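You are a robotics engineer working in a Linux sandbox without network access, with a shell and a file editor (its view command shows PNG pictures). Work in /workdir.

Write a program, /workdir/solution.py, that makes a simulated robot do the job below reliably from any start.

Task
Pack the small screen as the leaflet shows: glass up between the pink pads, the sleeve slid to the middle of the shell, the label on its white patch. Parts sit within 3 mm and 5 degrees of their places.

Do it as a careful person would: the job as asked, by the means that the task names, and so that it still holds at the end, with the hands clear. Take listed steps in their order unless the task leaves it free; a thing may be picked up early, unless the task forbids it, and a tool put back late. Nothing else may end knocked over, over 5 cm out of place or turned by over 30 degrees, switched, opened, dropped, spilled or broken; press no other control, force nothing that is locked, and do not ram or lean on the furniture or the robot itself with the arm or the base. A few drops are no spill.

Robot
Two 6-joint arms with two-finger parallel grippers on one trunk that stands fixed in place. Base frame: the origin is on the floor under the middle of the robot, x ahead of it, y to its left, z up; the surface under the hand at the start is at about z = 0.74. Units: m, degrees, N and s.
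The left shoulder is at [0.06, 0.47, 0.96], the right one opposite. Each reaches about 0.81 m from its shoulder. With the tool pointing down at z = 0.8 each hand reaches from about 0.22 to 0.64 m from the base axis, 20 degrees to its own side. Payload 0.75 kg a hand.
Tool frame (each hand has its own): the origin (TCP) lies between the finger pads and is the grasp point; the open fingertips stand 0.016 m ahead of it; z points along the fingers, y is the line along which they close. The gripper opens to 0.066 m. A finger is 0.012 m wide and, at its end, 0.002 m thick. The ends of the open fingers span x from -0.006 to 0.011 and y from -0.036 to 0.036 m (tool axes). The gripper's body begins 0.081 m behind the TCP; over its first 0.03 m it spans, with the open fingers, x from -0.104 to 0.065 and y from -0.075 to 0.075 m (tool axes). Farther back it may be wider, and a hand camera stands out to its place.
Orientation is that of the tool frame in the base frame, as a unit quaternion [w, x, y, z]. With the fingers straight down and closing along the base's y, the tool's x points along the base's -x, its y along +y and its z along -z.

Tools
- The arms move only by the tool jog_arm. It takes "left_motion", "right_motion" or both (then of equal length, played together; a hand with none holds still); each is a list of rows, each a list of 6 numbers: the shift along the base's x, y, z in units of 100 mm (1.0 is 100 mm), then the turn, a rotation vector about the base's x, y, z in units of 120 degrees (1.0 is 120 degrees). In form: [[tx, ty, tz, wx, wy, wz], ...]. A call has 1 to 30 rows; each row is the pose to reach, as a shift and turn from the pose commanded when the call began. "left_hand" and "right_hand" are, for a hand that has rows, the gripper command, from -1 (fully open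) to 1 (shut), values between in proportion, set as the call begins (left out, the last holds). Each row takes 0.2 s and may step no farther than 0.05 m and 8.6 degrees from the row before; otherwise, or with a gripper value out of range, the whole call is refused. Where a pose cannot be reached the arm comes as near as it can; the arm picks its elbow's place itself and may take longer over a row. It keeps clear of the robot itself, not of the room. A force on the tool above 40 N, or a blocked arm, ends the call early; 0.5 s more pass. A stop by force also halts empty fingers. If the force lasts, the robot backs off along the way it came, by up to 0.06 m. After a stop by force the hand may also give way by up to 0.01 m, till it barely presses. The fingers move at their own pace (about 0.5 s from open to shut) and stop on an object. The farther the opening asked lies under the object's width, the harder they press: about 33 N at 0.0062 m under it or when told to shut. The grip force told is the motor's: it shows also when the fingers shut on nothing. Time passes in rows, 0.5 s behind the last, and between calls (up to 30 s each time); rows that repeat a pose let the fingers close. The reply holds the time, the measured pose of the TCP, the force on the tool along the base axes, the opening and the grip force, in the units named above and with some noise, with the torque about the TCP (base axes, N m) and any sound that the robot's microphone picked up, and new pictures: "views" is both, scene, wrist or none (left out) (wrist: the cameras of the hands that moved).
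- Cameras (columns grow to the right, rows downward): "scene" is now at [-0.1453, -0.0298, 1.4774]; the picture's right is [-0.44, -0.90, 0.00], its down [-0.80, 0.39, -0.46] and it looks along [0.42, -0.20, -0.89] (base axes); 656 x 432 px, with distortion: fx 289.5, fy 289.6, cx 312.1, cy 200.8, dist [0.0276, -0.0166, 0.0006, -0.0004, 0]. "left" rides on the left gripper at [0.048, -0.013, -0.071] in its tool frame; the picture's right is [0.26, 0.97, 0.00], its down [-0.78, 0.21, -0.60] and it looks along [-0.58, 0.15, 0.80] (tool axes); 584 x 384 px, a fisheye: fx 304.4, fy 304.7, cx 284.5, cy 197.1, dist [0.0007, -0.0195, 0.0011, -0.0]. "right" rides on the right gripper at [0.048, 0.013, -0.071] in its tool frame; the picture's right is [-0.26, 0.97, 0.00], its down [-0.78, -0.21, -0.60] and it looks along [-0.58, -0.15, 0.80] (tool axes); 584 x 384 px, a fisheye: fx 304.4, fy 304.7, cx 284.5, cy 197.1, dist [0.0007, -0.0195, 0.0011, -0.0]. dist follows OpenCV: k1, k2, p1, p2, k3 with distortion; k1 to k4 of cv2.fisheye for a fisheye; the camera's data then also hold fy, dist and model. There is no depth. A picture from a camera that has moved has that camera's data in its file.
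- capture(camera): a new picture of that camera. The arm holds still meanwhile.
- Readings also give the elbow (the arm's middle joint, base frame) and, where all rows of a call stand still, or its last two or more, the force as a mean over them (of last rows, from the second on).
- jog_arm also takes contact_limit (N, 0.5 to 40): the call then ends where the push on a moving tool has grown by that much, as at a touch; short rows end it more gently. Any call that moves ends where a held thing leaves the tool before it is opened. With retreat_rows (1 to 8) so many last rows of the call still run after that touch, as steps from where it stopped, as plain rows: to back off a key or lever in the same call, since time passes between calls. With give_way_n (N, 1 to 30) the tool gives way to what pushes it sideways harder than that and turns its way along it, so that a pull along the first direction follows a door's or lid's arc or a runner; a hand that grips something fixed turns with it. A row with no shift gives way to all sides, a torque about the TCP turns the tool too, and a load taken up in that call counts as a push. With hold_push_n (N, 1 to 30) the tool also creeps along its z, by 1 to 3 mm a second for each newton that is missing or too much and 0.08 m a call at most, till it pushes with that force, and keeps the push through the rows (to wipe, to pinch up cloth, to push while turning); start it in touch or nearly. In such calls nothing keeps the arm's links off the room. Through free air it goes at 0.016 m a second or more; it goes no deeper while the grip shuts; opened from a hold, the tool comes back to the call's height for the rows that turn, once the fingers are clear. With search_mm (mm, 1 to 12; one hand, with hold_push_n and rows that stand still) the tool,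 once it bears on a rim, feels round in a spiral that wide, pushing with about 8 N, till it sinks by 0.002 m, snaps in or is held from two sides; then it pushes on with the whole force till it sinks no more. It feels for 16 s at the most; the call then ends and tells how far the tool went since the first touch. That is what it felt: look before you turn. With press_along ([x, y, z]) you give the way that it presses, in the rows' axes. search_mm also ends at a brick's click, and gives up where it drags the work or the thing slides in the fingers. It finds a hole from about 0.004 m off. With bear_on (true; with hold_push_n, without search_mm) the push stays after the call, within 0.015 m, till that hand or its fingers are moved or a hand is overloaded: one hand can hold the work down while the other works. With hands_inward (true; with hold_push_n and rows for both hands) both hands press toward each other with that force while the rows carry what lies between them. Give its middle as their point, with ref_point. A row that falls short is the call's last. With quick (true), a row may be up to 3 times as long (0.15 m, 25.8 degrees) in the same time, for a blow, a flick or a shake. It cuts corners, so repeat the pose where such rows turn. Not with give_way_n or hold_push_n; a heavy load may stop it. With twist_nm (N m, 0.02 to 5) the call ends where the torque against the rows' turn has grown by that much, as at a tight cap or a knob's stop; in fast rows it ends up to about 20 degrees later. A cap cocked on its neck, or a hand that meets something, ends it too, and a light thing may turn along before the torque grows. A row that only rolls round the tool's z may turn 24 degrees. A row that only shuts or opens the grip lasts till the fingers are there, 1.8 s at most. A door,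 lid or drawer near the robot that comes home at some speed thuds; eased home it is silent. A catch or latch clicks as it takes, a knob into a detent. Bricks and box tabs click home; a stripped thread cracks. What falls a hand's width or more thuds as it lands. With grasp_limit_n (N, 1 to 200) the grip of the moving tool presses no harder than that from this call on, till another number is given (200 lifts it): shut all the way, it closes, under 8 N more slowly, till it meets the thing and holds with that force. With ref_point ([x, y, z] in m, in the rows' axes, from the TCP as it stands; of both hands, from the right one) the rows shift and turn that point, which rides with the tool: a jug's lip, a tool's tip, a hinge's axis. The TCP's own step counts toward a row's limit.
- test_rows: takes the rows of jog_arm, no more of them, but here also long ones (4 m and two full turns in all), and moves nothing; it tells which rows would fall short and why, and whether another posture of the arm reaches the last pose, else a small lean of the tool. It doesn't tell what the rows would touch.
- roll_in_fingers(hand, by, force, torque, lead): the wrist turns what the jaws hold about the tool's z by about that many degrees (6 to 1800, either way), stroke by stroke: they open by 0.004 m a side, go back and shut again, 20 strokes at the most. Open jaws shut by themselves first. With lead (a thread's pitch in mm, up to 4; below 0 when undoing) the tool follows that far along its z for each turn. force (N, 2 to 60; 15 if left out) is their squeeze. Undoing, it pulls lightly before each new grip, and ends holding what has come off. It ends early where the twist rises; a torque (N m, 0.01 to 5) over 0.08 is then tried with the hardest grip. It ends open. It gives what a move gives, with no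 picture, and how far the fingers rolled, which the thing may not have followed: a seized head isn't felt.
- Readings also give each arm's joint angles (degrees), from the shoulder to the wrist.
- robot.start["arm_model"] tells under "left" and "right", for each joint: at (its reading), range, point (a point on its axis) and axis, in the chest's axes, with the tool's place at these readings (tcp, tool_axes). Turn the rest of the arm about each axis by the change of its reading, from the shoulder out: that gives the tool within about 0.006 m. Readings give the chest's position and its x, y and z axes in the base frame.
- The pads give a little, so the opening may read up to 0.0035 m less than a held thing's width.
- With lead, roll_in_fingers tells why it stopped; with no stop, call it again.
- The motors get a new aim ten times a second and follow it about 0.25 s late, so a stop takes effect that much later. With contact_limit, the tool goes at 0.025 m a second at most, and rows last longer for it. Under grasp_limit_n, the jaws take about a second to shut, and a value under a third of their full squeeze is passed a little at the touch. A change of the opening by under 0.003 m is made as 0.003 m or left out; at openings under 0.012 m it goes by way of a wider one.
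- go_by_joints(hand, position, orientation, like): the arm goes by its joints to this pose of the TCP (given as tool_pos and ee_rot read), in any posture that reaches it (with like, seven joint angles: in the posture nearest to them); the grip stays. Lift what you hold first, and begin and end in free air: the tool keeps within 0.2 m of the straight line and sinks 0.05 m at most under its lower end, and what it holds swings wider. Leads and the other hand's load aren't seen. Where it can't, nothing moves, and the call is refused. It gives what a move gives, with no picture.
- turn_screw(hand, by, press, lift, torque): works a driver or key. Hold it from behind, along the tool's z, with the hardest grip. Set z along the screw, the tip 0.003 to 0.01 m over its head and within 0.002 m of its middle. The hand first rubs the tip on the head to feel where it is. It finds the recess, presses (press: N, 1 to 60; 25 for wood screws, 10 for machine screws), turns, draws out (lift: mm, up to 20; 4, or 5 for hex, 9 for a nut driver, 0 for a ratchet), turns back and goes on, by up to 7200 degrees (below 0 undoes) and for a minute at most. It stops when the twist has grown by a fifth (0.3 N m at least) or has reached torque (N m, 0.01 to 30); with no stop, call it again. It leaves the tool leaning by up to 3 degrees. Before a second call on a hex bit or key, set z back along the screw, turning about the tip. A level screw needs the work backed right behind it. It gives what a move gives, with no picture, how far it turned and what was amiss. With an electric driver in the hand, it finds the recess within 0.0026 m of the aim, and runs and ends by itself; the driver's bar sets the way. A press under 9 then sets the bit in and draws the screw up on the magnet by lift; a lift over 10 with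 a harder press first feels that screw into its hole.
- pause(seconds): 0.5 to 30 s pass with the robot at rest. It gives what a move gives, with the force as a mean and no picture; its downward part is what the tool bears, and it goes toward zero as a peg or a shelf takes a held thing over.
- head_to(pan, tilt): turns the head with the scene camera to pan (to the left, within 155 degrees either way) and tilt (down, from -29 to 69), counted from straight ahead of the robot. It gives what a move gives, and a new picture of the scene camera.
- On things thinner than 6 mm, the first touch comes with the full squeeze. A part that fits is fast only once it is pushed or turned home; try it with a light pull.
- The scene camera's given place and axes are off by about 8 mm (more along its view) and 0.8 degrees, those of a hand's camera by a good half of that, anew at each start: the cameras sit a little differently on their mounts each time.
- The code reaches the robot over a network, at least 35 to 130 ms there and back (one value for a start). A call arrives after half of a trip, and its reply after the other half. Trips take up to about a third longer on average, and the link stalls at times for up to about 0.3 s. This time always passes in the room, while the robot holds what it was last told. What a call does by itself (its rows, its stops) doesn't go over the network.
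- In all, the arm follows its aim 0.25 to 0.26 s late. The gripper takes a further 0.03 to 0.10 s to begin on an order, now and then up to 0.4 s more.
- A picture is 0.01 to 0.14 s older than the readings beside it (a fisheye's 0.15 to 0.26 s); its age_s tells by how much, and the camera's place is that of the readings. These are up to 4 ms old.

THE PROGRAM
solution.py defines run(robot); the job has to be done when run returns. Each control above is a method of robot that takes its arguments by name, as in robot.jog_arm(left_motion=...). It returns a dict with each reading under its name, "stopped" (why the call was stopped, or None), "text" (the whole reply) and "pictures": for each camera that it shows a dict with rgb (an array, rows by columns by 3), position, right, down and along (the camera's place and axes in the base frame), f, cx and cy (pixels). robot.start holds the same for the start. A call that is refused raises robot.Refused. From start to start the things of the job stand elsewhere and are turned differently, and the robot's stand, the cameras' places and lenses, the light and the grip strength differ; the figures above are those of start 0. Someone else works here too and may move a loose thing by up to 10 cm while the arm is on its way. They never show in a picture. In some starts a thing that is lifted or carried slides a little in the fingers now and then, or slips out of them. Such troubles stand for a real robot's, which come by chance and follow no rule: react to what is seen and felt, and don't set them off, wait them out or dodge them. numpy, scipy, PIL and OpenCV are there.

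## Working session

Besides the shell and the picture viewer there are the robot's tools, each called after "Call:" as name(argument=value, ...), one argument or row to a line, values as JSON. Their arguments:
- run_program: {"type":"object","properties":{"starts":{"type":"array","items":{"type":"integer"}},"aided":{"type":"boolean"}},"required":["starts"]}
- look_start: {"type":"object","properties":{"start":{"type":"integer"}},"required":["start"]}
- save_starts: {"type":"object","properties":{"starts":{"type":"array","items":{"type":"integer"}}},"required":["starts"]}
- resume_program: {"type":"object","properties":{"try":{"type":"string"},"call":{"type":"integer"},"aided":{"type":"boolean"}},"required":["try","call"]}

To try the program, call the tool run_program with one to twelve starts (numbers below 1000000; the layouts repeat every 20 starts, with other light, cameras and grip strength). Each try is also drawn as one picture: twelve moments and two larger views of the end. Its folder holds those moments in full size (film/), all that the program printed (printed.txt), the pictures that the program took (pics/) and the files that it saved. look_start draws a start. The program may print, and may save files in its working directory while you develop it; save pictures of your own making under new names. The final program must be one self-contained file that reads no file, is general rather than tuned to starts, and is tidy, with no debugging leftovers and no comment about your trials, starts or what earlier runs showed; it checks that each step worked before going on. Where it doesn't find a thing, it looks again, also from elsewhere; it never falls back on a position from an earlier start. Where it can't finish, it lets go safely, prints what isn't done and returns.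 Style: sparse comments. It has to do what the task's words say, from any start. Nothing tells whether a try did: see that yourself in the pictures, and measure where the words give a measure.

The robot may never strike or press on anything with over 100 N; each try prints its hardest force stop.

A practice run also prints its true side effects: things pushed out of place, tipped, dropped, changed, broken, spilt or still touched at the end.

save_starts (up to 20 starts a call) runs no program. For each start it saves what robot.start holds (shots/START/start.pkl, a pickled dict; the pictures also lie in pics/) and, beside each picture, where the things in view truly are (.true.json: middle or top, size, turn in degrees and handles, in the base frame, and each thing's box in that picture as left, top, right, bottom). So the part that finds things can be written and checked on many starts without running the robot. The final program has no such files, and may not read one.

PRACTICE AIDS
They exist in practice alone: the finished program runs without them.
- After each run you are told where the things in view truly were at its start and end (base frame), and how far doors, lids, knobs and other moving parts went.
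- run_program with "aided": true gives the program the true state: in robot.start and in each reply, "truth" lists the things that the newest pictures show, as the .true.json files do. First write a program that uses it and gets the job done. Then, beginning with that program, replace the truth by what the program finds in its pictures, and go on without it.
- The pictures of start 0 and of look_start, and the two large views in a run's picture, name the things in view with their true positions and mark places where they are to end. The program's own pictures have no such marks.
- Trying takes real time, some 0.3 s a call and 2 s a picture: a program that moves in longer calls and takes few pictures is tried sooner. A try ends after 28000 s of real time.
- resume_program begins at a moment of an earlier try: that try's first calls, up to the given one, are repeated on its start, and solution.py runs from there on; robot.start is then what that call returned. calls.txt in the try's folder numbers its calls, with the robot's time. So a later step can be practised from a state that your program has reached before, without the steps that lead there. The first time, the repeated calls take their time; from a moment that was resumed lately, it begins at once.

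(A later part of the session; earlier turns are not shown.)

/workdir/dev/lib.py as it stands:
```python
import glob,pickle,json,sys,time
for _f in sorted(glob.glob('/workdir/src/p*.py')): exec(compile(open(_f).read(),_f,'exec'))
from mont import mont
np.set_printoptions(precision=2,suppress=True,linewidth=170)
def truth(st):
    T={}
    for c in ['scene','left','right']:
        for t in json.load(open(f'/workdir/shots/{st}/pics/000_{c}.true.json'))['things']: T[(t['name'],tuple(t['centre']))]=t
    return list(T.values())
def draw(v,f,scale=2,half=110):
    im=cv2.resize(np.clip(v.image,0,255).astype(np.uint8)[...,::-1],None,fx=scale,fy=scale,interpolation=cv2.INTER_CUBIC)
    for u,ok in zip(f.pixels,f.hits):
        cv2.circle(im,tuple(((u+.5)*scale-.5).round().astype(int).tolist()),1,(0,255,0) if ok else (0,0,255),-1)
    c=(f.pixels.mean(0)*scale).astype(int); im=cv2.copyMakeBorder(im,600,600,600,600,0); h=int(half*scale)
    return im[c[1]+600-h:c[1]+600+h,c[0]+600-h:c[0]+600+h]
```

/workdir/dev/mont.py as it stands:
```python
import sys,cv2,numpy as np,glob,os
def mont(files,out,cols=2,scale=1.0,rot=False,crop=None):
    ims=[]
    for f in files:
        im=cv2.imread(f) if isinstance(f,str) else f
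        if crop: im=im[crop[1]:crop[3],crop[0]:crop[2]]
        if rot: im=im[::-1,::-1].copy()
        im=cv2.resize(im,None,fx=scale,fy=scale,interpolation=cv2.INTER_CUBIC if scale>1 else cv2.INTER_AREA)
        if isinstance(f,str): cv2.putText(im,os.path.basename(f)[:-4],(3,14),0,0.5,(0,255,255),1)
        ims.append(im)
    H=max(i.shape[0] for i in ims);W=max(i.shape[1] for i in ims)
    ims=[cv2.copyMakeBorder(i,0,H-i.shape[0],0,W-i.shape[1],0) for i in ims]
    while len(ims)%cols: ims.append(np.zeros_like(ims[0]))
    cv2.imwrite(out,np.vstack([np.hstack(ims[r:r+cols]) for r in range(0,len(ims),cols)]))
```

View /workdir/start0/pics/000_scene.png

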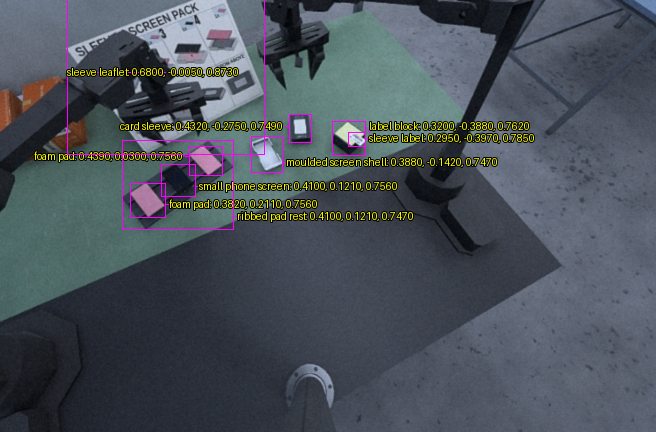

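```bash
cd /workdir/dev; cat > z1.py <<'E'
from lib import *
D=pickle.load(open('../runs/005_start0/D.pkl','rb'))
ims=[np.asarray(d[3]['rgb'])[::-1,::-1,::-1].copy() for d in D[4:6]]
D=pickle.load(open('../runs/004_start0/D.pkl','rb'))
print([(i,d[0],d[1]) for i,d in enumerate(D) if 'pic' in d[4]])
for tag in ['card sleeve','moulded screen shell']:
    ds=[d for d in D if d[0]==tag and 'pic' in d[4]]
    ims+=[np.asarray(d[4]['pic']['rgb'])[::-1,::-1,::-1].copy() for d in (ds[0],ds[-1])]
mont(ims,'../v/a.png',cols=2,scale=1.2)
E
python z1.py; cat o2.py; cat ../shots/0/pics/000_scene.true.json | head -c 3500
```

```text
[(0, 'finger', 'left'), (1, 'finger', 'right'), (2, 'finger', 'left'), (3, 'finger', 'right'), (4, 'finger', 'left'), (5, 'finger', 'right'), (6, 'finger', 'left'), (7, 'finger', 'right'), (8, 'finger', 'left'), (9, 'finger', 'right'), (10, 'finger', 'left'), (11, 'finger', 'right'), (12, 'finger', 'left'), (13, 'finger', 'right'), (186, 'card sleeve', 'right'), (187, 'card sleeve', 'right'), (188, 'card sleeve', 'right'), (189, 'card sleeve', 'right'), (190, 'card sleeve', 'right'), (191, 'card sleeve', 'right'), (192, 'card sleeve', 'right'), (193, 'card sleeve', 'right'), (194, 'card sleeve', 'right'), (195, 'card sleeve', 'right'), (196, 'card sleeve', 'right'), (197, 'card sleeve', 'right'), (198, 'card sleeve', 'right'), (199, 'card sleeve', 'right'), (200, 'small phone screen', 'left'), (201, 'small phone screen', 'left'), (202, 'small phone screen', 'left'), (203, 'small phone screen', 'left'), (204, 'small phone screen', 'left'), (205, 'small phone screen', 'left'), (206, 'small phone screen', 'left'), (207, 'small phone screen', 'left'), (208, 'small phone screen', 'left'), (209, 'small phone screen', 'left'), (210, 'small phone screen', 'left'),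 (211, 'small phone screen', 'left'), (212, 'small phone screen', 'left'), (213, 'small phone screen', 'left'), (214, 'moulded screen shell', 'right'), (215, 'moulded screen shell', 'right'), (216, 'moulded screen shell', 'right'), (217, 'moulded screen shell', 'right'), (218, 'moulded screen shell', 'right'), (219, 'moulded screen shell', 'right'), (220, 'moulded screen shell', 'right'), (221, 'moulded screen shell', 'right'), (222, 'moulded screen shell', 'right'), (223, 'moulded screen shell', 'right'), (224, 'moulded screen shell', 'right'), (225, 'moulded screen shell', 'right'), (226, 'moulded screen shell', 'right'), (227, 'moulded screen shell', 'right')]
from vis1 import *
from mont import mont
O=pickle.load(open('o1.pkl','rb'))
def calib(name,mk,par,prior):
    obs=[o for o in O if o['name']==name and len(o['f']['idx'])>80]
    for o in obs: o['v']=View(o['pic']); o['occ']=[(finger_body(o['r'][o['h']+'_width']),inv(o['X']))]
    par0=dict(par)
    for rnd,rs in enumerate([(6,4,3),(4,3),(3,2),(2,2),(2,2)]):
        b=Body(mk(**par)); keys=list(prior); dP=[]
        for k in keys:
            p2=dict(par); p2[k]+=0.01; dP.append((b.points(np.vstack([v for v,m in mk(**p2)])/1000)-b.P)/0.01)
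        A=np.diag([1/prior[k]**2 for k in keys]); g=A@[par[k]-par0[k] for k in keys]; G=[]
        for o in obs:
            v=o['v']; f=o['f']=fit(v,b,o['f']['T'],o['occ'],rs=rs); T=f['T']; P=b.P[f['idx']]
            F=lambda T,P:((v.proj(ap(T,P))-f['e'])*f['n']).sum(1)
            r0=F(T,P); J=np.array([(F(T@exp6(d*1e-6),P)-r0)/1e-6 for d in np.eye(6)]).T
            Jp=np.array([(F(T,P+d[f['idx']]*0.01)-r0)/0.01 for d in dP]).T
            w=f['ok']/(1+(r0/(0.3*rs[-1]))**2); Hi=inv(J.T@(J*w[:,None])); B=Jp.T@(J*w[:,None])
            A+=Jp.T@(Jp*w[:,None])-B@Hi@B.T; g+=Jp.T@(w*r0)-B@Hi@(J.T@(w*r0)); G.append((f['good'],np.median(np.abs(r0[f['ok']]))))
        for k,d in zip(keys,np.linalg.solve(A,g)): par[k]-=d
        print(np.mean(G,0),{k:round(float(v),2) for k,v in par.items()})
    return [draw(o['v'],o['f'],2,80) for o in obs[::5][:8]]
ims=calib('card sleeve',sleeve_parts,dict(L=48,W=30,H=17,pl=29,pw=17),dict(W=1,H=1,pl=2,pw=2))
calib('foam pad',pad_parts,dict(L=49,W=24.5,H=4),dict(W=1,H=1))
ims=calib('moulded screen shell',shell_parts,dict(L=57,W=28,H=14,nl=5,ty=2,tt=2,tb=2,nh=19,fw=23,ft=1.5,wi=26,li=50.5),dict(W=1,H=.5,nl=1,ty=1,tt=1,tb=1,nh=2,fw=2,ft=1,wi=1))
for o in O: o.pop('v',0); o.pop('occ',0)
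pickle.dump(O,open('o2.pkl','wb')); mont(ims,'../v/a.png',4)
{"time_s": 0.0, "things": [{"name": "moulded screen shell", "centre": [0.388, -0.142, 0.747], "size": [0.114, 0.056, 0.014], "yaw": -178.0, "tilt": 0, "foot_top_z": [0.74, 0.754], "box": [251, 136, 282, 172]}, {"name": "foam pad", "centre": [0.439, 0.03, 0.756], "size": [0.098, 0.049, 0.004], "yaw": 17.0, "tilt": 0, "foot_top_z": [0.754, 0.758], "box": [189, 146, 222, 175]}, {"name": "small phone screen", "centre": [0.41, 0.121, 0.756], "size": [0.098, 0.049, 0.004], "yaw": 17.0, "tilt": 0, "foot_top_z": [0.754, 0.757], "box": [161, 164, 195, 196]}, {"name": "foam pad", "centre": [0.382, 0.211, 0.756], "size": [0.098, 0.049, 0.004], "yaw": 17.0, "tilt": 0, "foot_top_z": [0.754, 0.758], "box": [130, 183, 165, 217]}, {"name": "card sleeve", "centre": [0.432, -0.275, 0.749], "size": [0.096, 0.06, 0.017], "yaw": -21.0, "tilt": 0, "foot_top_z": [0.74, 0.757], "box": [289, 114, 311, 142]}, {"name": "sleeve label", "centre": [0.295, -0.397, 0.785], "size": [0.05, 0.026, 0.0], "yaw": 20.0, "tilt": 0, "foot_top_z": [0.785, 0.786], "box": [348, 132, 365, 146]}, {"name": "ribbed pad rest", "centre": [0.41, 0.121, 0.747], "size": [0.29, 0.13, 0.014], "yaw": -73.0, "tilt": 0, "foot_top_z": [0.74, 0.754], "box": [122, 140, 233, 229]}, {"name": "label block", "centre": [0.32, -0.388, 0.762], "size": [0.07, 0.07, 0.045], "yaw": -70.0, "tilt": 0, "foot_top_z": [0.74, 0.785], "box": [332, 121, 365, 155]}, {"name": "sleeve leaflet", "centre": [0.68, -0.005, 0.873], "size": [0.42, 0.193, 0.265], "yaw": -80.0, "tilt": 0, "foot_top_z": [0.74, 1.005], "box": [67, -10, 264, 154]}]}
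```

View /workdir/v/a.png

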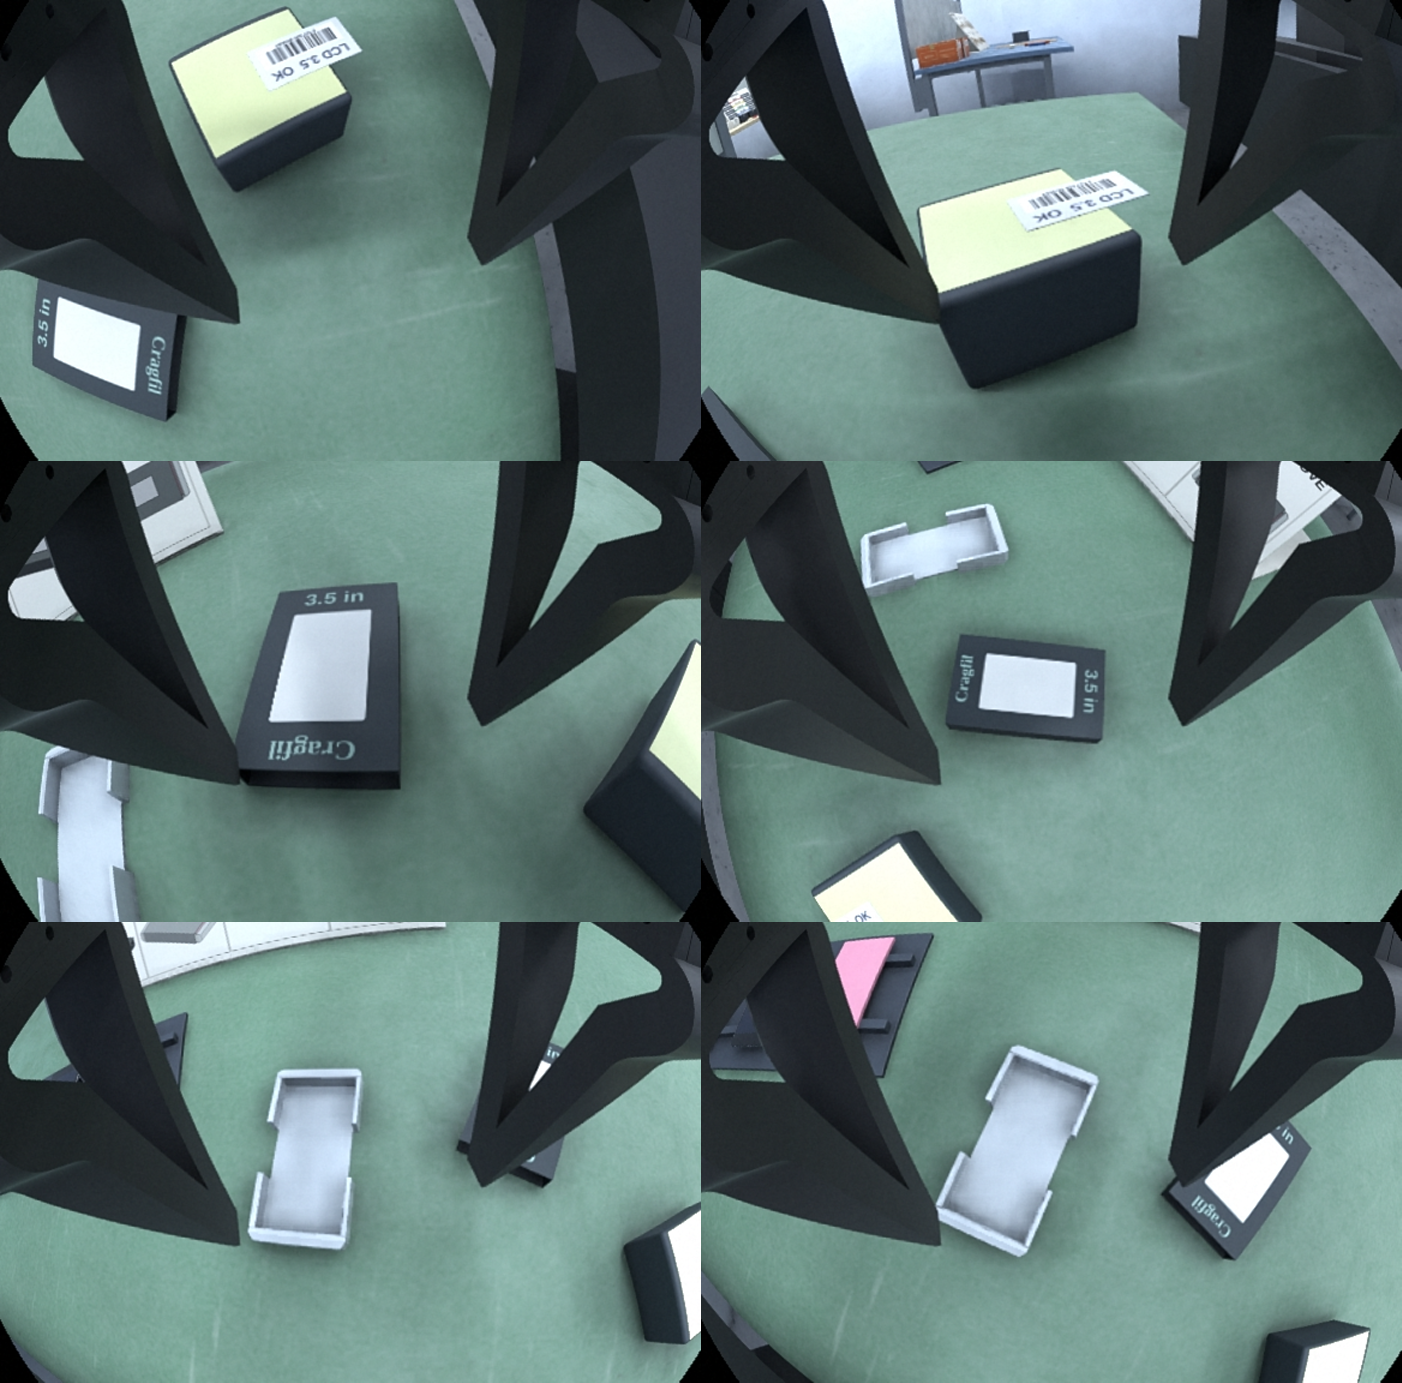

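```bash
cd /workdir; ls runs/003_start0/pics pics | head -60; cat runs/003_start0/calls.txt | head -40; cat dev/k3.py | head -70
```

```text
pics:

runs/003_start0/pics:
000_left.json
000_left.png
000_right.json
000_right.png
000_scene.json
000_scene.png
003_left.json
003_left.png
006_left.json
006_left.png
008_left.json
008_left.png
010_left.json
010_left.png
012_left.json
012_left.png
015_left.json
015_left.png
017_left.json
017_left.png
019_left.json
019_left.png
022_left.json
022_left.png
026_right.json
026_right.png
028_right.json
028_right.png
030_right.json
030_right.png
033_right.json
033_right.png
035_right.json
035_right.png
038_right.json
038_right.png
040_right.json
040_right.png
042_right.json
042_right.png
045_right.json
045_right.png
046_scene.json
046_scene.png
1 1.6 s jog_arm
2 3.8 s jog_arm
3 3.9 s capture
4 5.5 s jog_arm
5 5.5 s capture
6 7.2 s jog_arm
7 7.2 s capture
8 8.9 s jog_arm
9 8.9 s capture
10 10.0 s jog_arm
11 10.1 s capture
12 11.7 s jog_arm
13 11.8 s capture
14 14.4 s jog_arm
15 14.5 s capture
16 15.8 s jog_arm
17 15.9 s capture
18 17.5 s jog_arm
19 17.5 s capture
20 20.5 s jog_arm
21 23.3 s jog_arm
22 23.4 s capture
23 25.0 s jog_arm
24 25.1 s capture
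25 27.9 s jog_arm
26 28.0 s capture
27 30.2 s jog_arm
28 30.2 s capture
29 34.6 s jog_arm
30 34.7 s capture
31 36.7 s jog_arm
32 36.8 s capture
33 39.0 s jog_arm
34 39.1 s capture
35 40.9 s jog_arm
36 41.0 s capture
37 43.8 s jog_arm
38 43.9 s capture
39 44.0 s capture
from vis1 import *
np.set_printoptions(precision=5)
for h in X0:
  for st in(0,2,13):
    x=[];k=[]
    for tag,hh,p,R,r in pickle.load(open(f'../runs/004_start{st}/D.pkl','rb')):
        if 'pic' in r and hh==h: x.append(log6(inv(X0[h])@inv(pose(qR(r[h+'_ee_rot']),r[h+'_tool_pos']))@campose(r['pic'])))
    x=np.array(x); print(h,st,(np.median(x,0)*1000).round(2),(x.std(0)*1000).round(2))
    m=X0[h]@exp6(np.median(x,0)); print(m[:3,3],Rot.from_matrix(m[:3,:3]).as_rotvec())
```

```bash
cd /workdir/dev; python - <<'E'
from lib import *
fs=sorted(glob.glob('../runs/003_start0/pics/0[0-2]*_left.png'))
mont(fs[1:],'../v/a.png',cols=3,scale=0.8,rot=True)
E
cat ../runs/003_start0/printed.txt | cut -c1-250 | head -30; python - <<'E'
import pickle
L=pickle.load(open('/workdir/runs/003_start0/log.pkl','rb'))
print(L[0]['text']); print(L[0].keys())
s=pickle.load(open('/workdir/shots/0/start.pkl','rb')); print(s.keys()); print({k:v for k,v in s['pictures']['left'].items() if k!='rgb'})
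print(s['arm_model'])
E
```

```text
dict_keys(['stopped', 'text', 't', 'left_tool_pos', 'left_ee_rot', 'left_ft_force', 'left_torque', 'left_width', 'left_grip_force', 'left_joint angles', 'left_elbow', 'right_tool_pos', 'right_ee_rot', 'right_ft_force', 'right_torque', 'right_width', 
[{'name': 'moulded screen shell', 'centre': [0.388, -0.142, 0.747], 'size': [0.114, 0.056, 0.014], 'yaw': -178.0, 'tilt': 0, 'foot_top_z': [0.74, 0.754]}, {'name': 'foam pad', 'centre': [0.439, 0.03, 0.756], 'size': [0.098, 0.049, 0.004], 'yaw': 17.0
right t 1.6 cmd [ 0.33 -0.35  1.  ] err [0.6 2.8 1.3] rot [ 0.    0.23 -0.11] F [3.3, 1.6, 1.0] w 0.0659 0.0 None
t: 1.6
left_tool_pos: [0.3503, 0.0413, 0.9766]
left_ee_rot: [-0.006, 0.003, 1.0, 0.009]
left_ft_force: [1.9, -1.4, 0.4]
left_torque: [0.01, -0.02, 0.0]
left_width: 0.0659
left_grip_force: 0.1
left_joint angles: [55.9, 35.3, 0.0, 53.5, 0.1, 92.4, 55.6]
left_elbow: [0.185, 0.286, 1.17]
right_tool_pos: [0.3306, -0.3472, 1.0013]
right_ee_rot: [-0.002, 0.001, 1.0, 0.0]
right_ft_force: [3.3, 1.6, 1.0]
right_torque: [-0.04, -0.02, -0.05]
right_width: 0.0659
right_grip_force: 0.0
right_joint angles: [24.3, -10.3, 0.0, 112.7, 0.1, 77.8, 24.3]
right_elbow: [0.0652, -0.468, 1.266]
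right joints allow a turn about the tool's z of: [150.0, -200.0]
chest position: [-0.0, 0.0001, 0.9601]
chest axes: [[1.0, 0.0, 0.0], [0.0, 1.0, 0.0], [0.0, 0.0, 1.0]]
head pan, tilt: [-25.8, 62.5]
dict_keys(['stopped', 'text', 't', 'left_tool_pos', 'left_ee_rot', 'left_ft_force', 'left_torque', 'left_width', 'left_grip_force', 'left_joint angles', 'left_elbow', 'right_tool_pos', 'right_ee_rot', 'right_ft_force', 'right_torque', 'right_width', 
left t 3.8 cmd [0.5  0.1  0.98] err [ 0.3 -1.7 -8.3] rot [ 0.51  0.81 -0.82] F [2.7, -3.4, -0.5] w 0.0659 0.1 None
left t 5.5 cmd [0.5 0.1 0.9] err [-0.6 -0.7  7.5] rot [-0.64 -0.3  -0.79] F [0.0, -0.5, 1.4] w 0.0659 0.1 None
left t 7.2 cmd [0.5  0.   0.98] err [ 1.  13.2 -9.8] rot [ 0.14  0.07 -0.21] F [-2.6, 3.1, 1.1] w 0.0659 0.1 None
left t 8.9 cmd [0.5 0.  0.9] err [ -1.4  15.  -24.6] rot [ 1.03  0.94 -0.56] F [6.4, -7.9, -1.0] w 0.0659 0.1 None
left t 10.0 cmd [ 0.5  -0.1   0.98] err [ -0.7  92.  -73.2] rot [ 0.11 -0.04 -0.1 ] F [-2.5, 3.8, 0.1] w 0.0659 0.0 None
t: 1.6
left_tool_pos: [0.3503, 0.0413, 0.9766]
left_ee_rot: [-0.006, 0.003, 1.0, 0.009]
left_ft_force: [1.9, -1.4, 0.4]
left_torque: [0.01, -0.02, 0.0]
left_width: 0.0659
left_grip_force: 0.1
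left_joint angles: [55.9, 35.3, 0.0, 53.5, 0.1, 92.4, 55.6]
left_elbow: [0.185, 0.286, 1.17]
right_tool_pos: [0.3306, -0.3472, 1.0013]
right_ee_rot: [-0.002, 0.001, 1.0, 0.0]
right_ft_force: [3.3, 1.6, 1.0]
right_torque: [-0.04, -0.02, -0.05]
right_width: 0.0659
right_grip_force: 0.0
right_joint angles: [24.3, -10.3, 0.0, 112.7, 0.1, 77.8, 24.3]
right_elbow: [0.0652, -0.468, 1.266]
right joints allow a turn about the tool's z of: [150.0, -200.0]
chest position: [-0.0, 0.0001, 0.9601]
chest axes: [[1.0, 0.0, 0.0], [0.0, 1.0, 0.0], [0.0, 0.0, 1.0]]
head pan, tilt: [-25.8, 62.5]
dict_keys(['stopped', 'text', 't', 'left_tool_pos', 'left_ee_rot', 'left_ft_force', 'left_torque', 'left_width', 'left_grip_force', 'left_joint angles', 'left_elbow', 'right_tool_pos', 'right_ee_rot', 'right_ft_force', 'right_torque', 'right_width', 'right_grip_force', 'right_joint angles', 'right_elbow', "right joints allow a turn about the tool's z of", 'chest position', 'chest axes', 'head pan, tilt', 'truth', 'pictures'])
dict_keys(['stopped', 'text', 't', 'left_tool_pos', 'left_ee_rot', 'left_ft_force', 'left_torque', 'left_width', 'left_grip_force', 'left_joint angles', 'left_elbow', 'right_tool_pos', 'right_ee_rot', 'right_ft_force', 'right_torque', 'right_width', 'right_grip_force', 'right_joint angles', 'right_elbow', 'chest position', 'chest axes', 'head pan, tilt', 'pictures', 'arm_model'])
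{'position': array([0.3029, 0.0282, 1.0489]), 'right': array([-0.2513,  0.9677,  0.0233]), 'down': array([0.7848, 0.1896, 0.59  ]), 'along': array([ 0.5666,  0.1665, -0.8071]), 'f': 304.4, 'cx': 284.5, 'cy': 197.1, 'fy': 304.7, 'dist': array([ 0.0007, -0.0195,  0.0011, -0.    ]), 'model': 'fisheye', 'age_s': 0.21}
{'left': {'at': [55.86, 35.33, 0.0, 53.35, 0.04, 92.74, 55.56], 'range': [[-175.0, 175.0], [-104.0, 70.0], [0.0, 0.0], [2.0, 178.0], [-175.0, 175.0], [-105.0, 126.0], [-175.0, 175.0]], 'point': [[0.06, 0.47, -0.0481], [0.06, 0.47, 0.0], [0.06, 0.47, 0.0], [0.1846, 0.2862, 0.2103], [0.2968, 0.1207, 0.2149], [0.3529, 0.038, 0.2172], [0.3514, 0.0401, 0.1125]], 'axis': [[0.0, 0.0, -1.0], [0.8277, 0.5612, 0.0], [0.0, 0.0, 0.0], [0.8277, 0.5612, 0.0], [-0.561, 0.8275, -0.0231], [0.8277, 0.5612, -0.0006], [0.0144, -0.0201, 0.9997]], 'slides': [False, False, False, False, False, False, False], 'tcp': [0.3501, 0.042, 0.0176], 'tool_axes': [[-0.9999, 0.0044, 0.0137], [0.0047, 0.9998, 0.02], [-0.0136, 0.0201, -0.9997]]}, 'right': {'at': [34.26, 7.19, 0.0, 94.26, -0.02, 79.68, 34.02], 'range': [[-175.0, 175.0], [-104.0, 70.0], [0.0, 0.0], [2.0, 178.0], [-175.0, 175.0], [-105.0, 126.0], [-175.0, 175.0]], 'point': [[0.06, -0.47, -0.048], [0.06, -0.47, 0.0], [0.06, -0.47, 0.0], [0.1399, -0.4156, 0.2902], [0.3019, -0.3053, 0.2505], [0.3829, -0.2501, 0.2306], [0.3812, -0.2513, 0.1259]], 'axis': [[0.0, 0.0, 1.0], [-0.5629, 0.8265, 0.0], [0.0, 0.0, 0.0], [-0.5629, 0.8265, 0.0], [0.8101, 0.5517, -0.1985], [-0.563, 0.8265, -0.0003], [-0.0161, -0.0114, -0.9998]], 'slides': [False, False, False, False, False, False, False], 'tcp': [0.3797, -0.2524, 0.0309], 'tool_axes': [[-0.9999, -0.0033, 0.0153], [-0.0035, 0.9999, -0.0113], [-0.0153, -0.0114, -0.9998]]}}
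```

View /workdir/v/a.png

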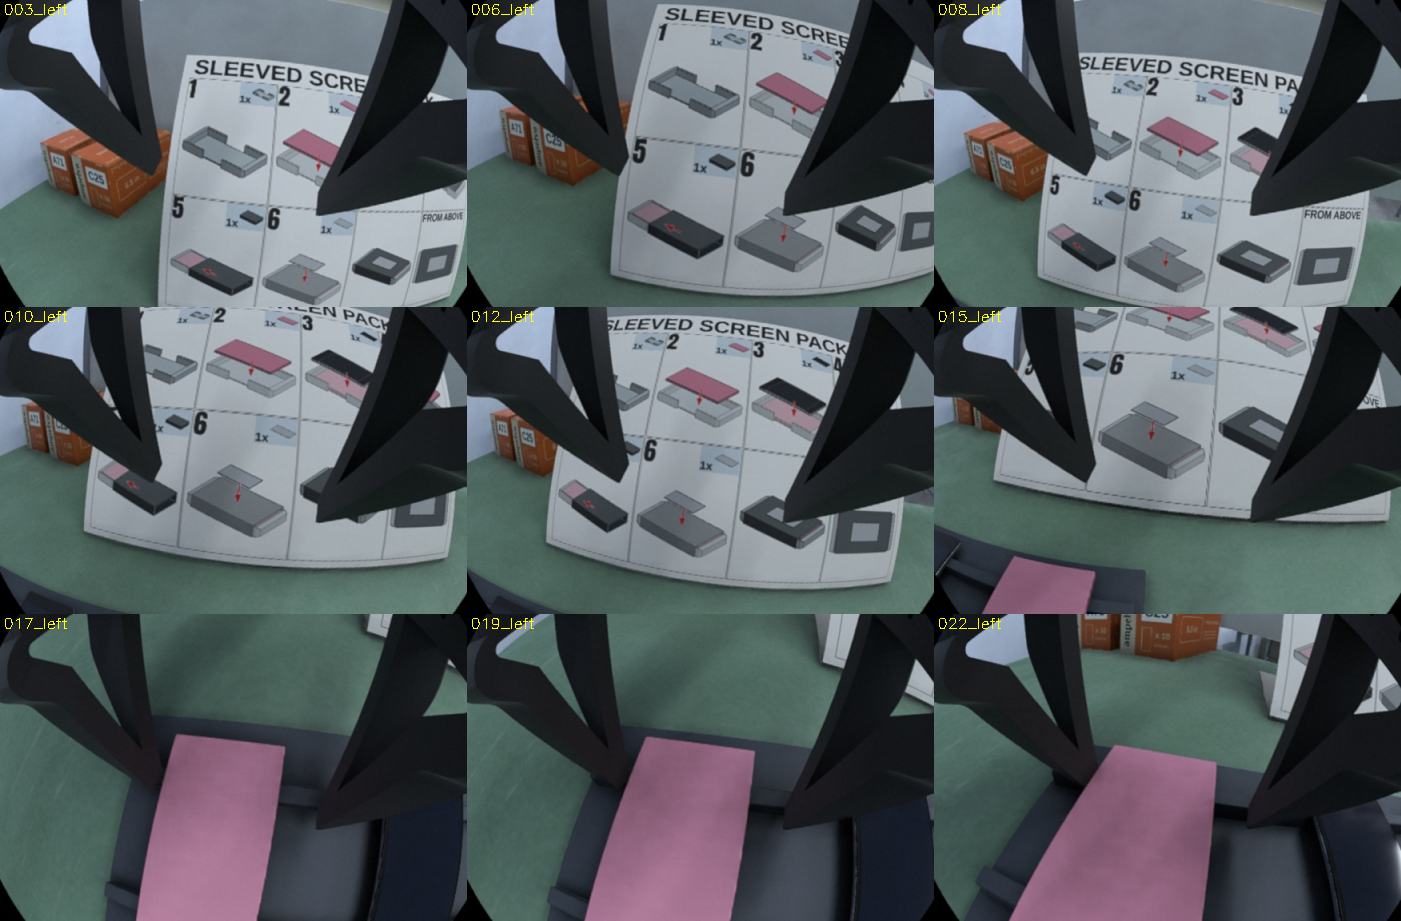

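```bash
cd /workdir/dev; cat g1.py; echo ------; cat k1.py; echo -----; cat k2.py; echo ----; head -20 vis0.py
```

```text
from vis1 import *
from mont import mont
M,xm=pickle.load(open('fingers.pkl','rb'))
D=pickle.load(open('../runs/005_start0/D.pkl','rb'))
dq={'left':[0.97,0.19,0.15,-2.81,-0.33,-1.03],'right':[0.76,0.41,-0.61,-1.57,0.67,0.60]}
def H(r,h): p,R=fk(h,jq(r,h)+dq[h]); return pose(R,p)
ims=[]
def wire(im,v,T,b,s,c):
    V=box(*b)/1000
    for i,j in itertools.combinations(range(8),2):
        if bin(i^j).count('1')==1:
            u=v.proj(ap(T,V[i]+np.linspace(0,1,30)[:,None]*(V[j]-V[i]))); cv2.polylines(im,[((u+.5)*s).astype(np.int32)],False,c,1)
for i in(0,1,3):
    r=D[i][2]; v=View(D[i][3]); T=inv(H(r,'left')@X0['left']@exp6(xm[0]))@H(r,'right'); s=3
    im=cv2.resize((255*(v.rgb[...,::-1]/255.)**0.6).astype(np.uint8),None,fx=s,fy=s,interpolation=cv2.INTER_CUBIC)
    for b in((-20,22,-75,75,-102,-80),(-28,28,-32,32,-200,-100),(-104,-50,-23,23,-155,-110),(36,65,0,26,-90,-60)): wire(im,v,T,b,s,(0,255,255))
    ims.append(im[400:1050,690:1130][::-1,::-1].copy())
r=D[6][2]; v=View(D[6][3]); T=inv(H(r,'right')@X0['right']@exp6(xm[1])); im=v.rgb[...,::-1].copy()
wire(im,v,T,(0,160,-620,-150,760,833),1,(0,255,255)); wire(im,v,T,(-10,130,-540,-400,833,905),1,(0,255,255)); 
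mont(ims,'../v/a.png',3); cv2.imwrite('../v/b.png',im[::-1,::-1])
------
from base import *
S=[pickle.load(open(f'../shots/{i}/start.pkl','rb')) for i in range(20)]
L=pickle.load(open('../runs/003_start0/log.pkl','rb'))
def fk(m,q):
    T=np.eye(4)
    for p,a,d in zip(m['point'],m['axis'],np.array(q)-m['at']):
        a=np.array(a);p=np.array(p)
        if not a.any(): continue
        R=Rot.from_rotvec(a/np.linalg.norm(a)*d,degrees=True).as_matrix()
        A=np.eye(4);A[:3,:3]=R;A[:3,3]=p-R@p;T=T@A
    return T[:3,:3]@m['tcp']+T[:3,3]+[0,0,0.96],T[:3,:3]@np.array(m['tool_axes']).T
for h in('left','right'):
    m=S[0]['arm_model'][h]
    for r in L:
        if h+'_tool_pos' not in r or h+" joints allow a turn about the tool's z of" not in r: continue
        p,R=fk(m,r[h+'_joint angles'])
        print(h,(p-r[h+'_tool_pos'])*1000,Rot.from_matrix(R@qR(r[h+'_ee_rot']).T).as_rotvec(degrees=True).round(2))
    for s in S[:3]:
        m=s['arm_model'][h]; p,R=fk(m,[0]*7); print('zero',p,R.round(3).tolist())
        P=np.array(m['point']); print(np.linalg.norm(np.diff(np.vstack([P,m['tcp']]),axis=0),axis=1))
        c=s['pictures'][h]; R=qR(s[h+'_ee_rot']); print('cam',R.T@(c['position']-s[h+'_tool_pos']),(R.T@np.c_[c['right'],c['down'],c['along']]).T.round(4).tolist())
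print([ (s['pictures']['left']['cx'],s['pictures']['left']['cy'],s['pictures']['right']['f']) for s in S[:6]])
-----
from base import *
import sys
D=pickle.load(open(f'../runs/004_start{sys.argv[1]}/D.pkl','rb'))
np.set_printoptions(precision=2,floatmode='fixed',formatter={'float':lambda v:'%5.2f'%v})
for hh in sys.argv[2:]:
  k=0
  for tag,h,p,R,r in D:
    if h!=hh or tag not in('ramp','pause','rand','randp'): continue
    q=jq(r,h); qc=ik(h,p,R,q)
    if k==0: q0=qc; print(q0)
    k+=1
    pm,Rm,J,_,_=fk(h,q,True)
    tau=(J*180/np.pi).T@np.r_[r[h+'_ft_force'],r[h+'_torque']]
    if tag=='ramp' and k%2==0: continue
    if k>62: break
    print(tag[:5].ljust(5),qc-q0,'lag',qc-q,'tau',tau)
----
from base import *
from scipy.optimize import least_squares
def pose(R=None,p=None):
    T=np.eye(4)
    if R is not None: T[:3,:3]=R
    if p is not None: T[:3,3]=p
    return T
def exp6(x): return pose(Rot.from_rotvec(x[3:]).as_matrix(),x[:3])
def log6(T): return np.r_[T[:3,3],Rot.from_matrix(T[:3,:3]).as_rotvec()]
inv=np.linalg.inv
def ap(T,P): return np.asarray(P)@T[:3,:3].T+T[:3,3]
def orth(R): u,_,v=np.linalg.svd(R); return u@v
def campose(p): return pose(orth(np.c_[p['right'],p['down'],p['along']]),p['position'])
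class View:
    def __init__(s,p):
        s.p=p; s.rgb=p['rgb']; s.img=cv2.GaussianBlur(p['rgb'].astype(np.float32),(0,0),0.7); s.T=campose(p)
        s.f=np.array([p['f'],p['fy']]); s.c=np.array([p['cx'],p['cy']]); s.k=np.array(p['dist'],float)
    def proj(s,P):
        r=np.hypot(P[...,0],P[...,1])+1e-12; t=np.arctan2(r,P[...,2]); t2=t*t;k=s.k
        return P[...,:2]*(t*(1+t2*(k[0]+t2*(k[1]+t2*(k[2]+t2*k[3]))))/r)[...,None]*s.f+s.c
```

```bash
cd /workdir/dev; cat c1.py; grep -n "X0" vis0.py | head -3; python c1.py 2>&1 | cut -c1-220 | tail -40; python k2.py 0 left | tail -24
```

```text
from vis0 import *
from mont import mont
import json
def table_colour(rgb):
    f=cv2.blur(rgb.astype(np.float32),(5,5)).reshape(-1,3)+4; l=np.log(f)
    g=l[:,1]-(l[:,0]+l[:,2])/2
    m=(g>0.6*np.percentile(g[f[:,1]>40],97))&(f[:,1]>40)
    return np.median(f[m],0)-4
ims=[]
for i in (0,3,4,6,7,9,14,19):
    s=pickle.load(open(f'../shots/{i}/start.pkl','rb'))
    row=[]
    for c in('scene','left','right'):
        rgb=s['pictures'][c]['rgb']; t=table_colour(rgb); row.append(t.round())
        if c=='scene' or (c=='right'):
            l=np.log(cv2.GaussianBlur(rgb.astype(np.float32),(0,0),0.8)+8)-np.log(t+8)
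            m=(l[...,0]+l[...,2])/2-l[...,1]; lum=l.mean(-1); y=l[...,0]-l[...,2]
            g0=np.log(t[1]+8)-(np.log(t[0]+8)+np.log(t[2]+8))/2
            o=np.clip(np.dstack([128+lum*100,128+y*250,m/g0*128+30]),0,255).astype(np.uint8)
            ims.append(o[:260,60:560])
    print(i,*row)
mont(ims,'../v/a.png',4,0.66)
31:X0={'left':pose(orth(np.array([[0.2573,0.9664,0],[-0.7755,0.2062,-0.597],[-0.5768,0.1535,0.8024]]).T),[0.048,-0.0127,-0.071]),
0 [ 84. 111. 108.] [ 92. 124. 114.] [119. 156. 146.]
3 [122. 153. 133.] [112. 142. 124.] [143. 176. 156.]
4 [131. 158. 138.] [ 84. 107.  92.] [161. 183. 160.]
6 [ 90. 110.  96.] [ 86. 111.  99.] [125. 150. 130.]
7 [153. 184. 159.] [ 92. 116. 103.] [117. 136. 118.]
9 [ 86. 107.  88.] [ 96. 119. 102.] [114. 136. 111.]
14 [ 82. 104.  96.] [ 91. 118. 107.] [113. 140. 127.]
19 [ 93. 108.  87.] [ 82. 101.  84.] [127. 151. 125.]
ramp  [-1.00  1.00 -1.00 -1.00 -1.00 -1.00] lag [ 0.31  0.05 -0.71  0.00  0.06  0.31] tau [-0.31  0.21 -0.19 -0.19 -0.24 -0.07]
ramp  [-0.50  0.50 -0.50 -0.50 -0.50 -0.50] lag [ 0.31 -0.05 -0.81  0.10  0.56  0.51] tau [-0.17  0.24 -1.34 -0.14 -1.08 -0.05]
ramp  [-0.00 -0.00  0.00 -0.00 -0.00 -0.00] lag [ 0.41 -0.05 -0.81 -0.10  0.16  0.31] tau [ 0.25  0.57 -0.15  0.04 -0.37 -0.03]
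pause [-0.00 -0.00  0.00  0.00 -0.00 -0.00] lag [ 0.41  0.05 -0.81 -0.20  0.06  0.31] tau [ 0.16  0.63 -0.25 -0.04 -0.44 -0.04]
pause [-0.00 -0.00  0.00  0.00 -0.00 -0.00] lag [ 0.41  0.05 -0.81 -0.20  0.06  0.31] tau [-0.12  0.49 -0.13 -0.10 -0.30 -0.02]
pause [-0.00 -0.00  0.00  0.00 -0.00 -0.00] lag [ 0.31  0.15 -0.81 -0.20  0.06  0.31] tau [ 0.28  0.22 -0.11  0.07 -0.20 -0.02]
pause [-0.00 -0.00  0.00  0.00 -0.00 -0.00] lag [ 0.31  0.15 -0.81 -0.20  0.06  0.31] tau [-0.39  0.42 -0.02 -0.17 -0.20 -0.02]
pause [-0.00 -0.00  0.00  0.00 -0.00 -0.00] lag [ 0.31  0.25 -0.81 -0.20  0.06  0.21] tau [-0.55  0.28 -0.34 -0.26 -0.35 -0.04]
rand  [ 0.41  0.99  0.40 -1.56  1.09  0.54] lag [ 0.43  1.24 -0.72 -0.16  0.55  0.05] tau [-0.23 -0.80 -1.13 -0.08 -0.53 -0.02]
randp [ 0.41  0.99  0.40 -1.56  1.09  0.54] lag [ 0.43  1.24 -0.82 -0.16  0.45  0.05] tau [-0.16 -0.58 -0.67 -0.07 -0.28  0.00]
rand  [-0.64  0.70  0.44  0.35  0.03  0.66] lag [-0.33  0.95 -0.78  0.25  0.20  0.17] tau [-0.14 -0.37 -0.47 -0.06 -0.15 -0.01]
randp [-0.64  0.70  0.44  0.35  0.03  0.66] lag [-0.33  0.95 -0.78  0.15  0.40  0.17] tau [-0.01 -0.05 -0.51 -0.06 -0.31 -0.05]
rand  [-0.88 -0.20 -0.58  0.72  0.05 -0.35] lag [-0.37  0.06 -1.59  0.12  0.41 -0.34] tau [ 0.26  0.78  0.50  0.05  0.05 -0.01]
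randp [-0.88 -0.20 -0.58  0.72  0.05 -0.35] lag [-0.27  0.06 -1.49  0.02  0.41 -0.34] tau [ 0.00  1.08  0.50 -0.02 -0.06  0.01]
rand  [-0.94 -0.31  0.01 -0.33  1.55  1.21] lag [-0.33  0.04 -0.90 -0.13  0.52  0.42] tau [ 0.14  0.27 -1.03  0.07 -0.85 -0.02]
randp [-0.94 -0.31  0.01 -0.33  1.55  1.21] lag [-0.33  0.04 -0.90 -0.13  0.52  0.42] tau [-0.03  0.47 -0.73  0.00 -0.74 -0.01]
rand  [-3.25 -2.27 -0.21 -0.51  0.26  0.26] lag [-0.04 -0.12 -1.12 -0.11  0.12 -0.33] tau [-0.12  0.39 -0.41  0.09 -0.41  0.09]
randp [-3.25 -2.27 -0.21 -0.51  0.26  0.26] lag [-0.04 -0.12 -1.12 -0.11  0.12 -0.33] tau [ 0.17  0.68 -0.03  0.12 -0.24  0.05]
rand  [ 2.54 -1.33 -0.45  2.45  0.78  0.80] lag [ 0.05  0.92 -1.37  0.25  0.44  0.11] tau [-0.20  0.41  0.54 -0.19  0.19 -0.07]
randp [ 2.54 -1.33 -0.45  2.45  0.78  0.80] lag [ 0.05  0.92 -1.37  0.25  0.34  0.11] tau [ 0.12  0.17  0.30 -0.03  0.10 -0.05]
rand  [-0.62 -1.98  0.20  0.13 -1.47 -0.82] lag [-0.21  0.27 -0.71 -0.17 -0.01 -0.31] tau [ 0.39  0.11 -0.71  0.19 -0.50  0.03]
randp [-0.62 -1.98  0.20  0.13 -1.47 -0.82] lag [-0.21  0.27 -0.71 -0.17 -0.01 -0.31] tau [ 0.27  0.24 -0.86  0.18 -0.67  0.07]
rand  [-0.09 -1.13 -0.12  0.11  0.04 -0.61] lag [ 0.32  1.12 -1.03 -0.09  0.51 -0.10] tau [-0.36 -0.01 -0.19 -0.10 -0.15  0.06]
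randp [-0.09 -1.13 -0.12  0.11  0.04 -0.61] lag [ 0.32  1.12 -1.03 -0.09  0.51 -0.10] tau [-0.06 -0.18 -0.38  0.03 -0.21  0.07]
```

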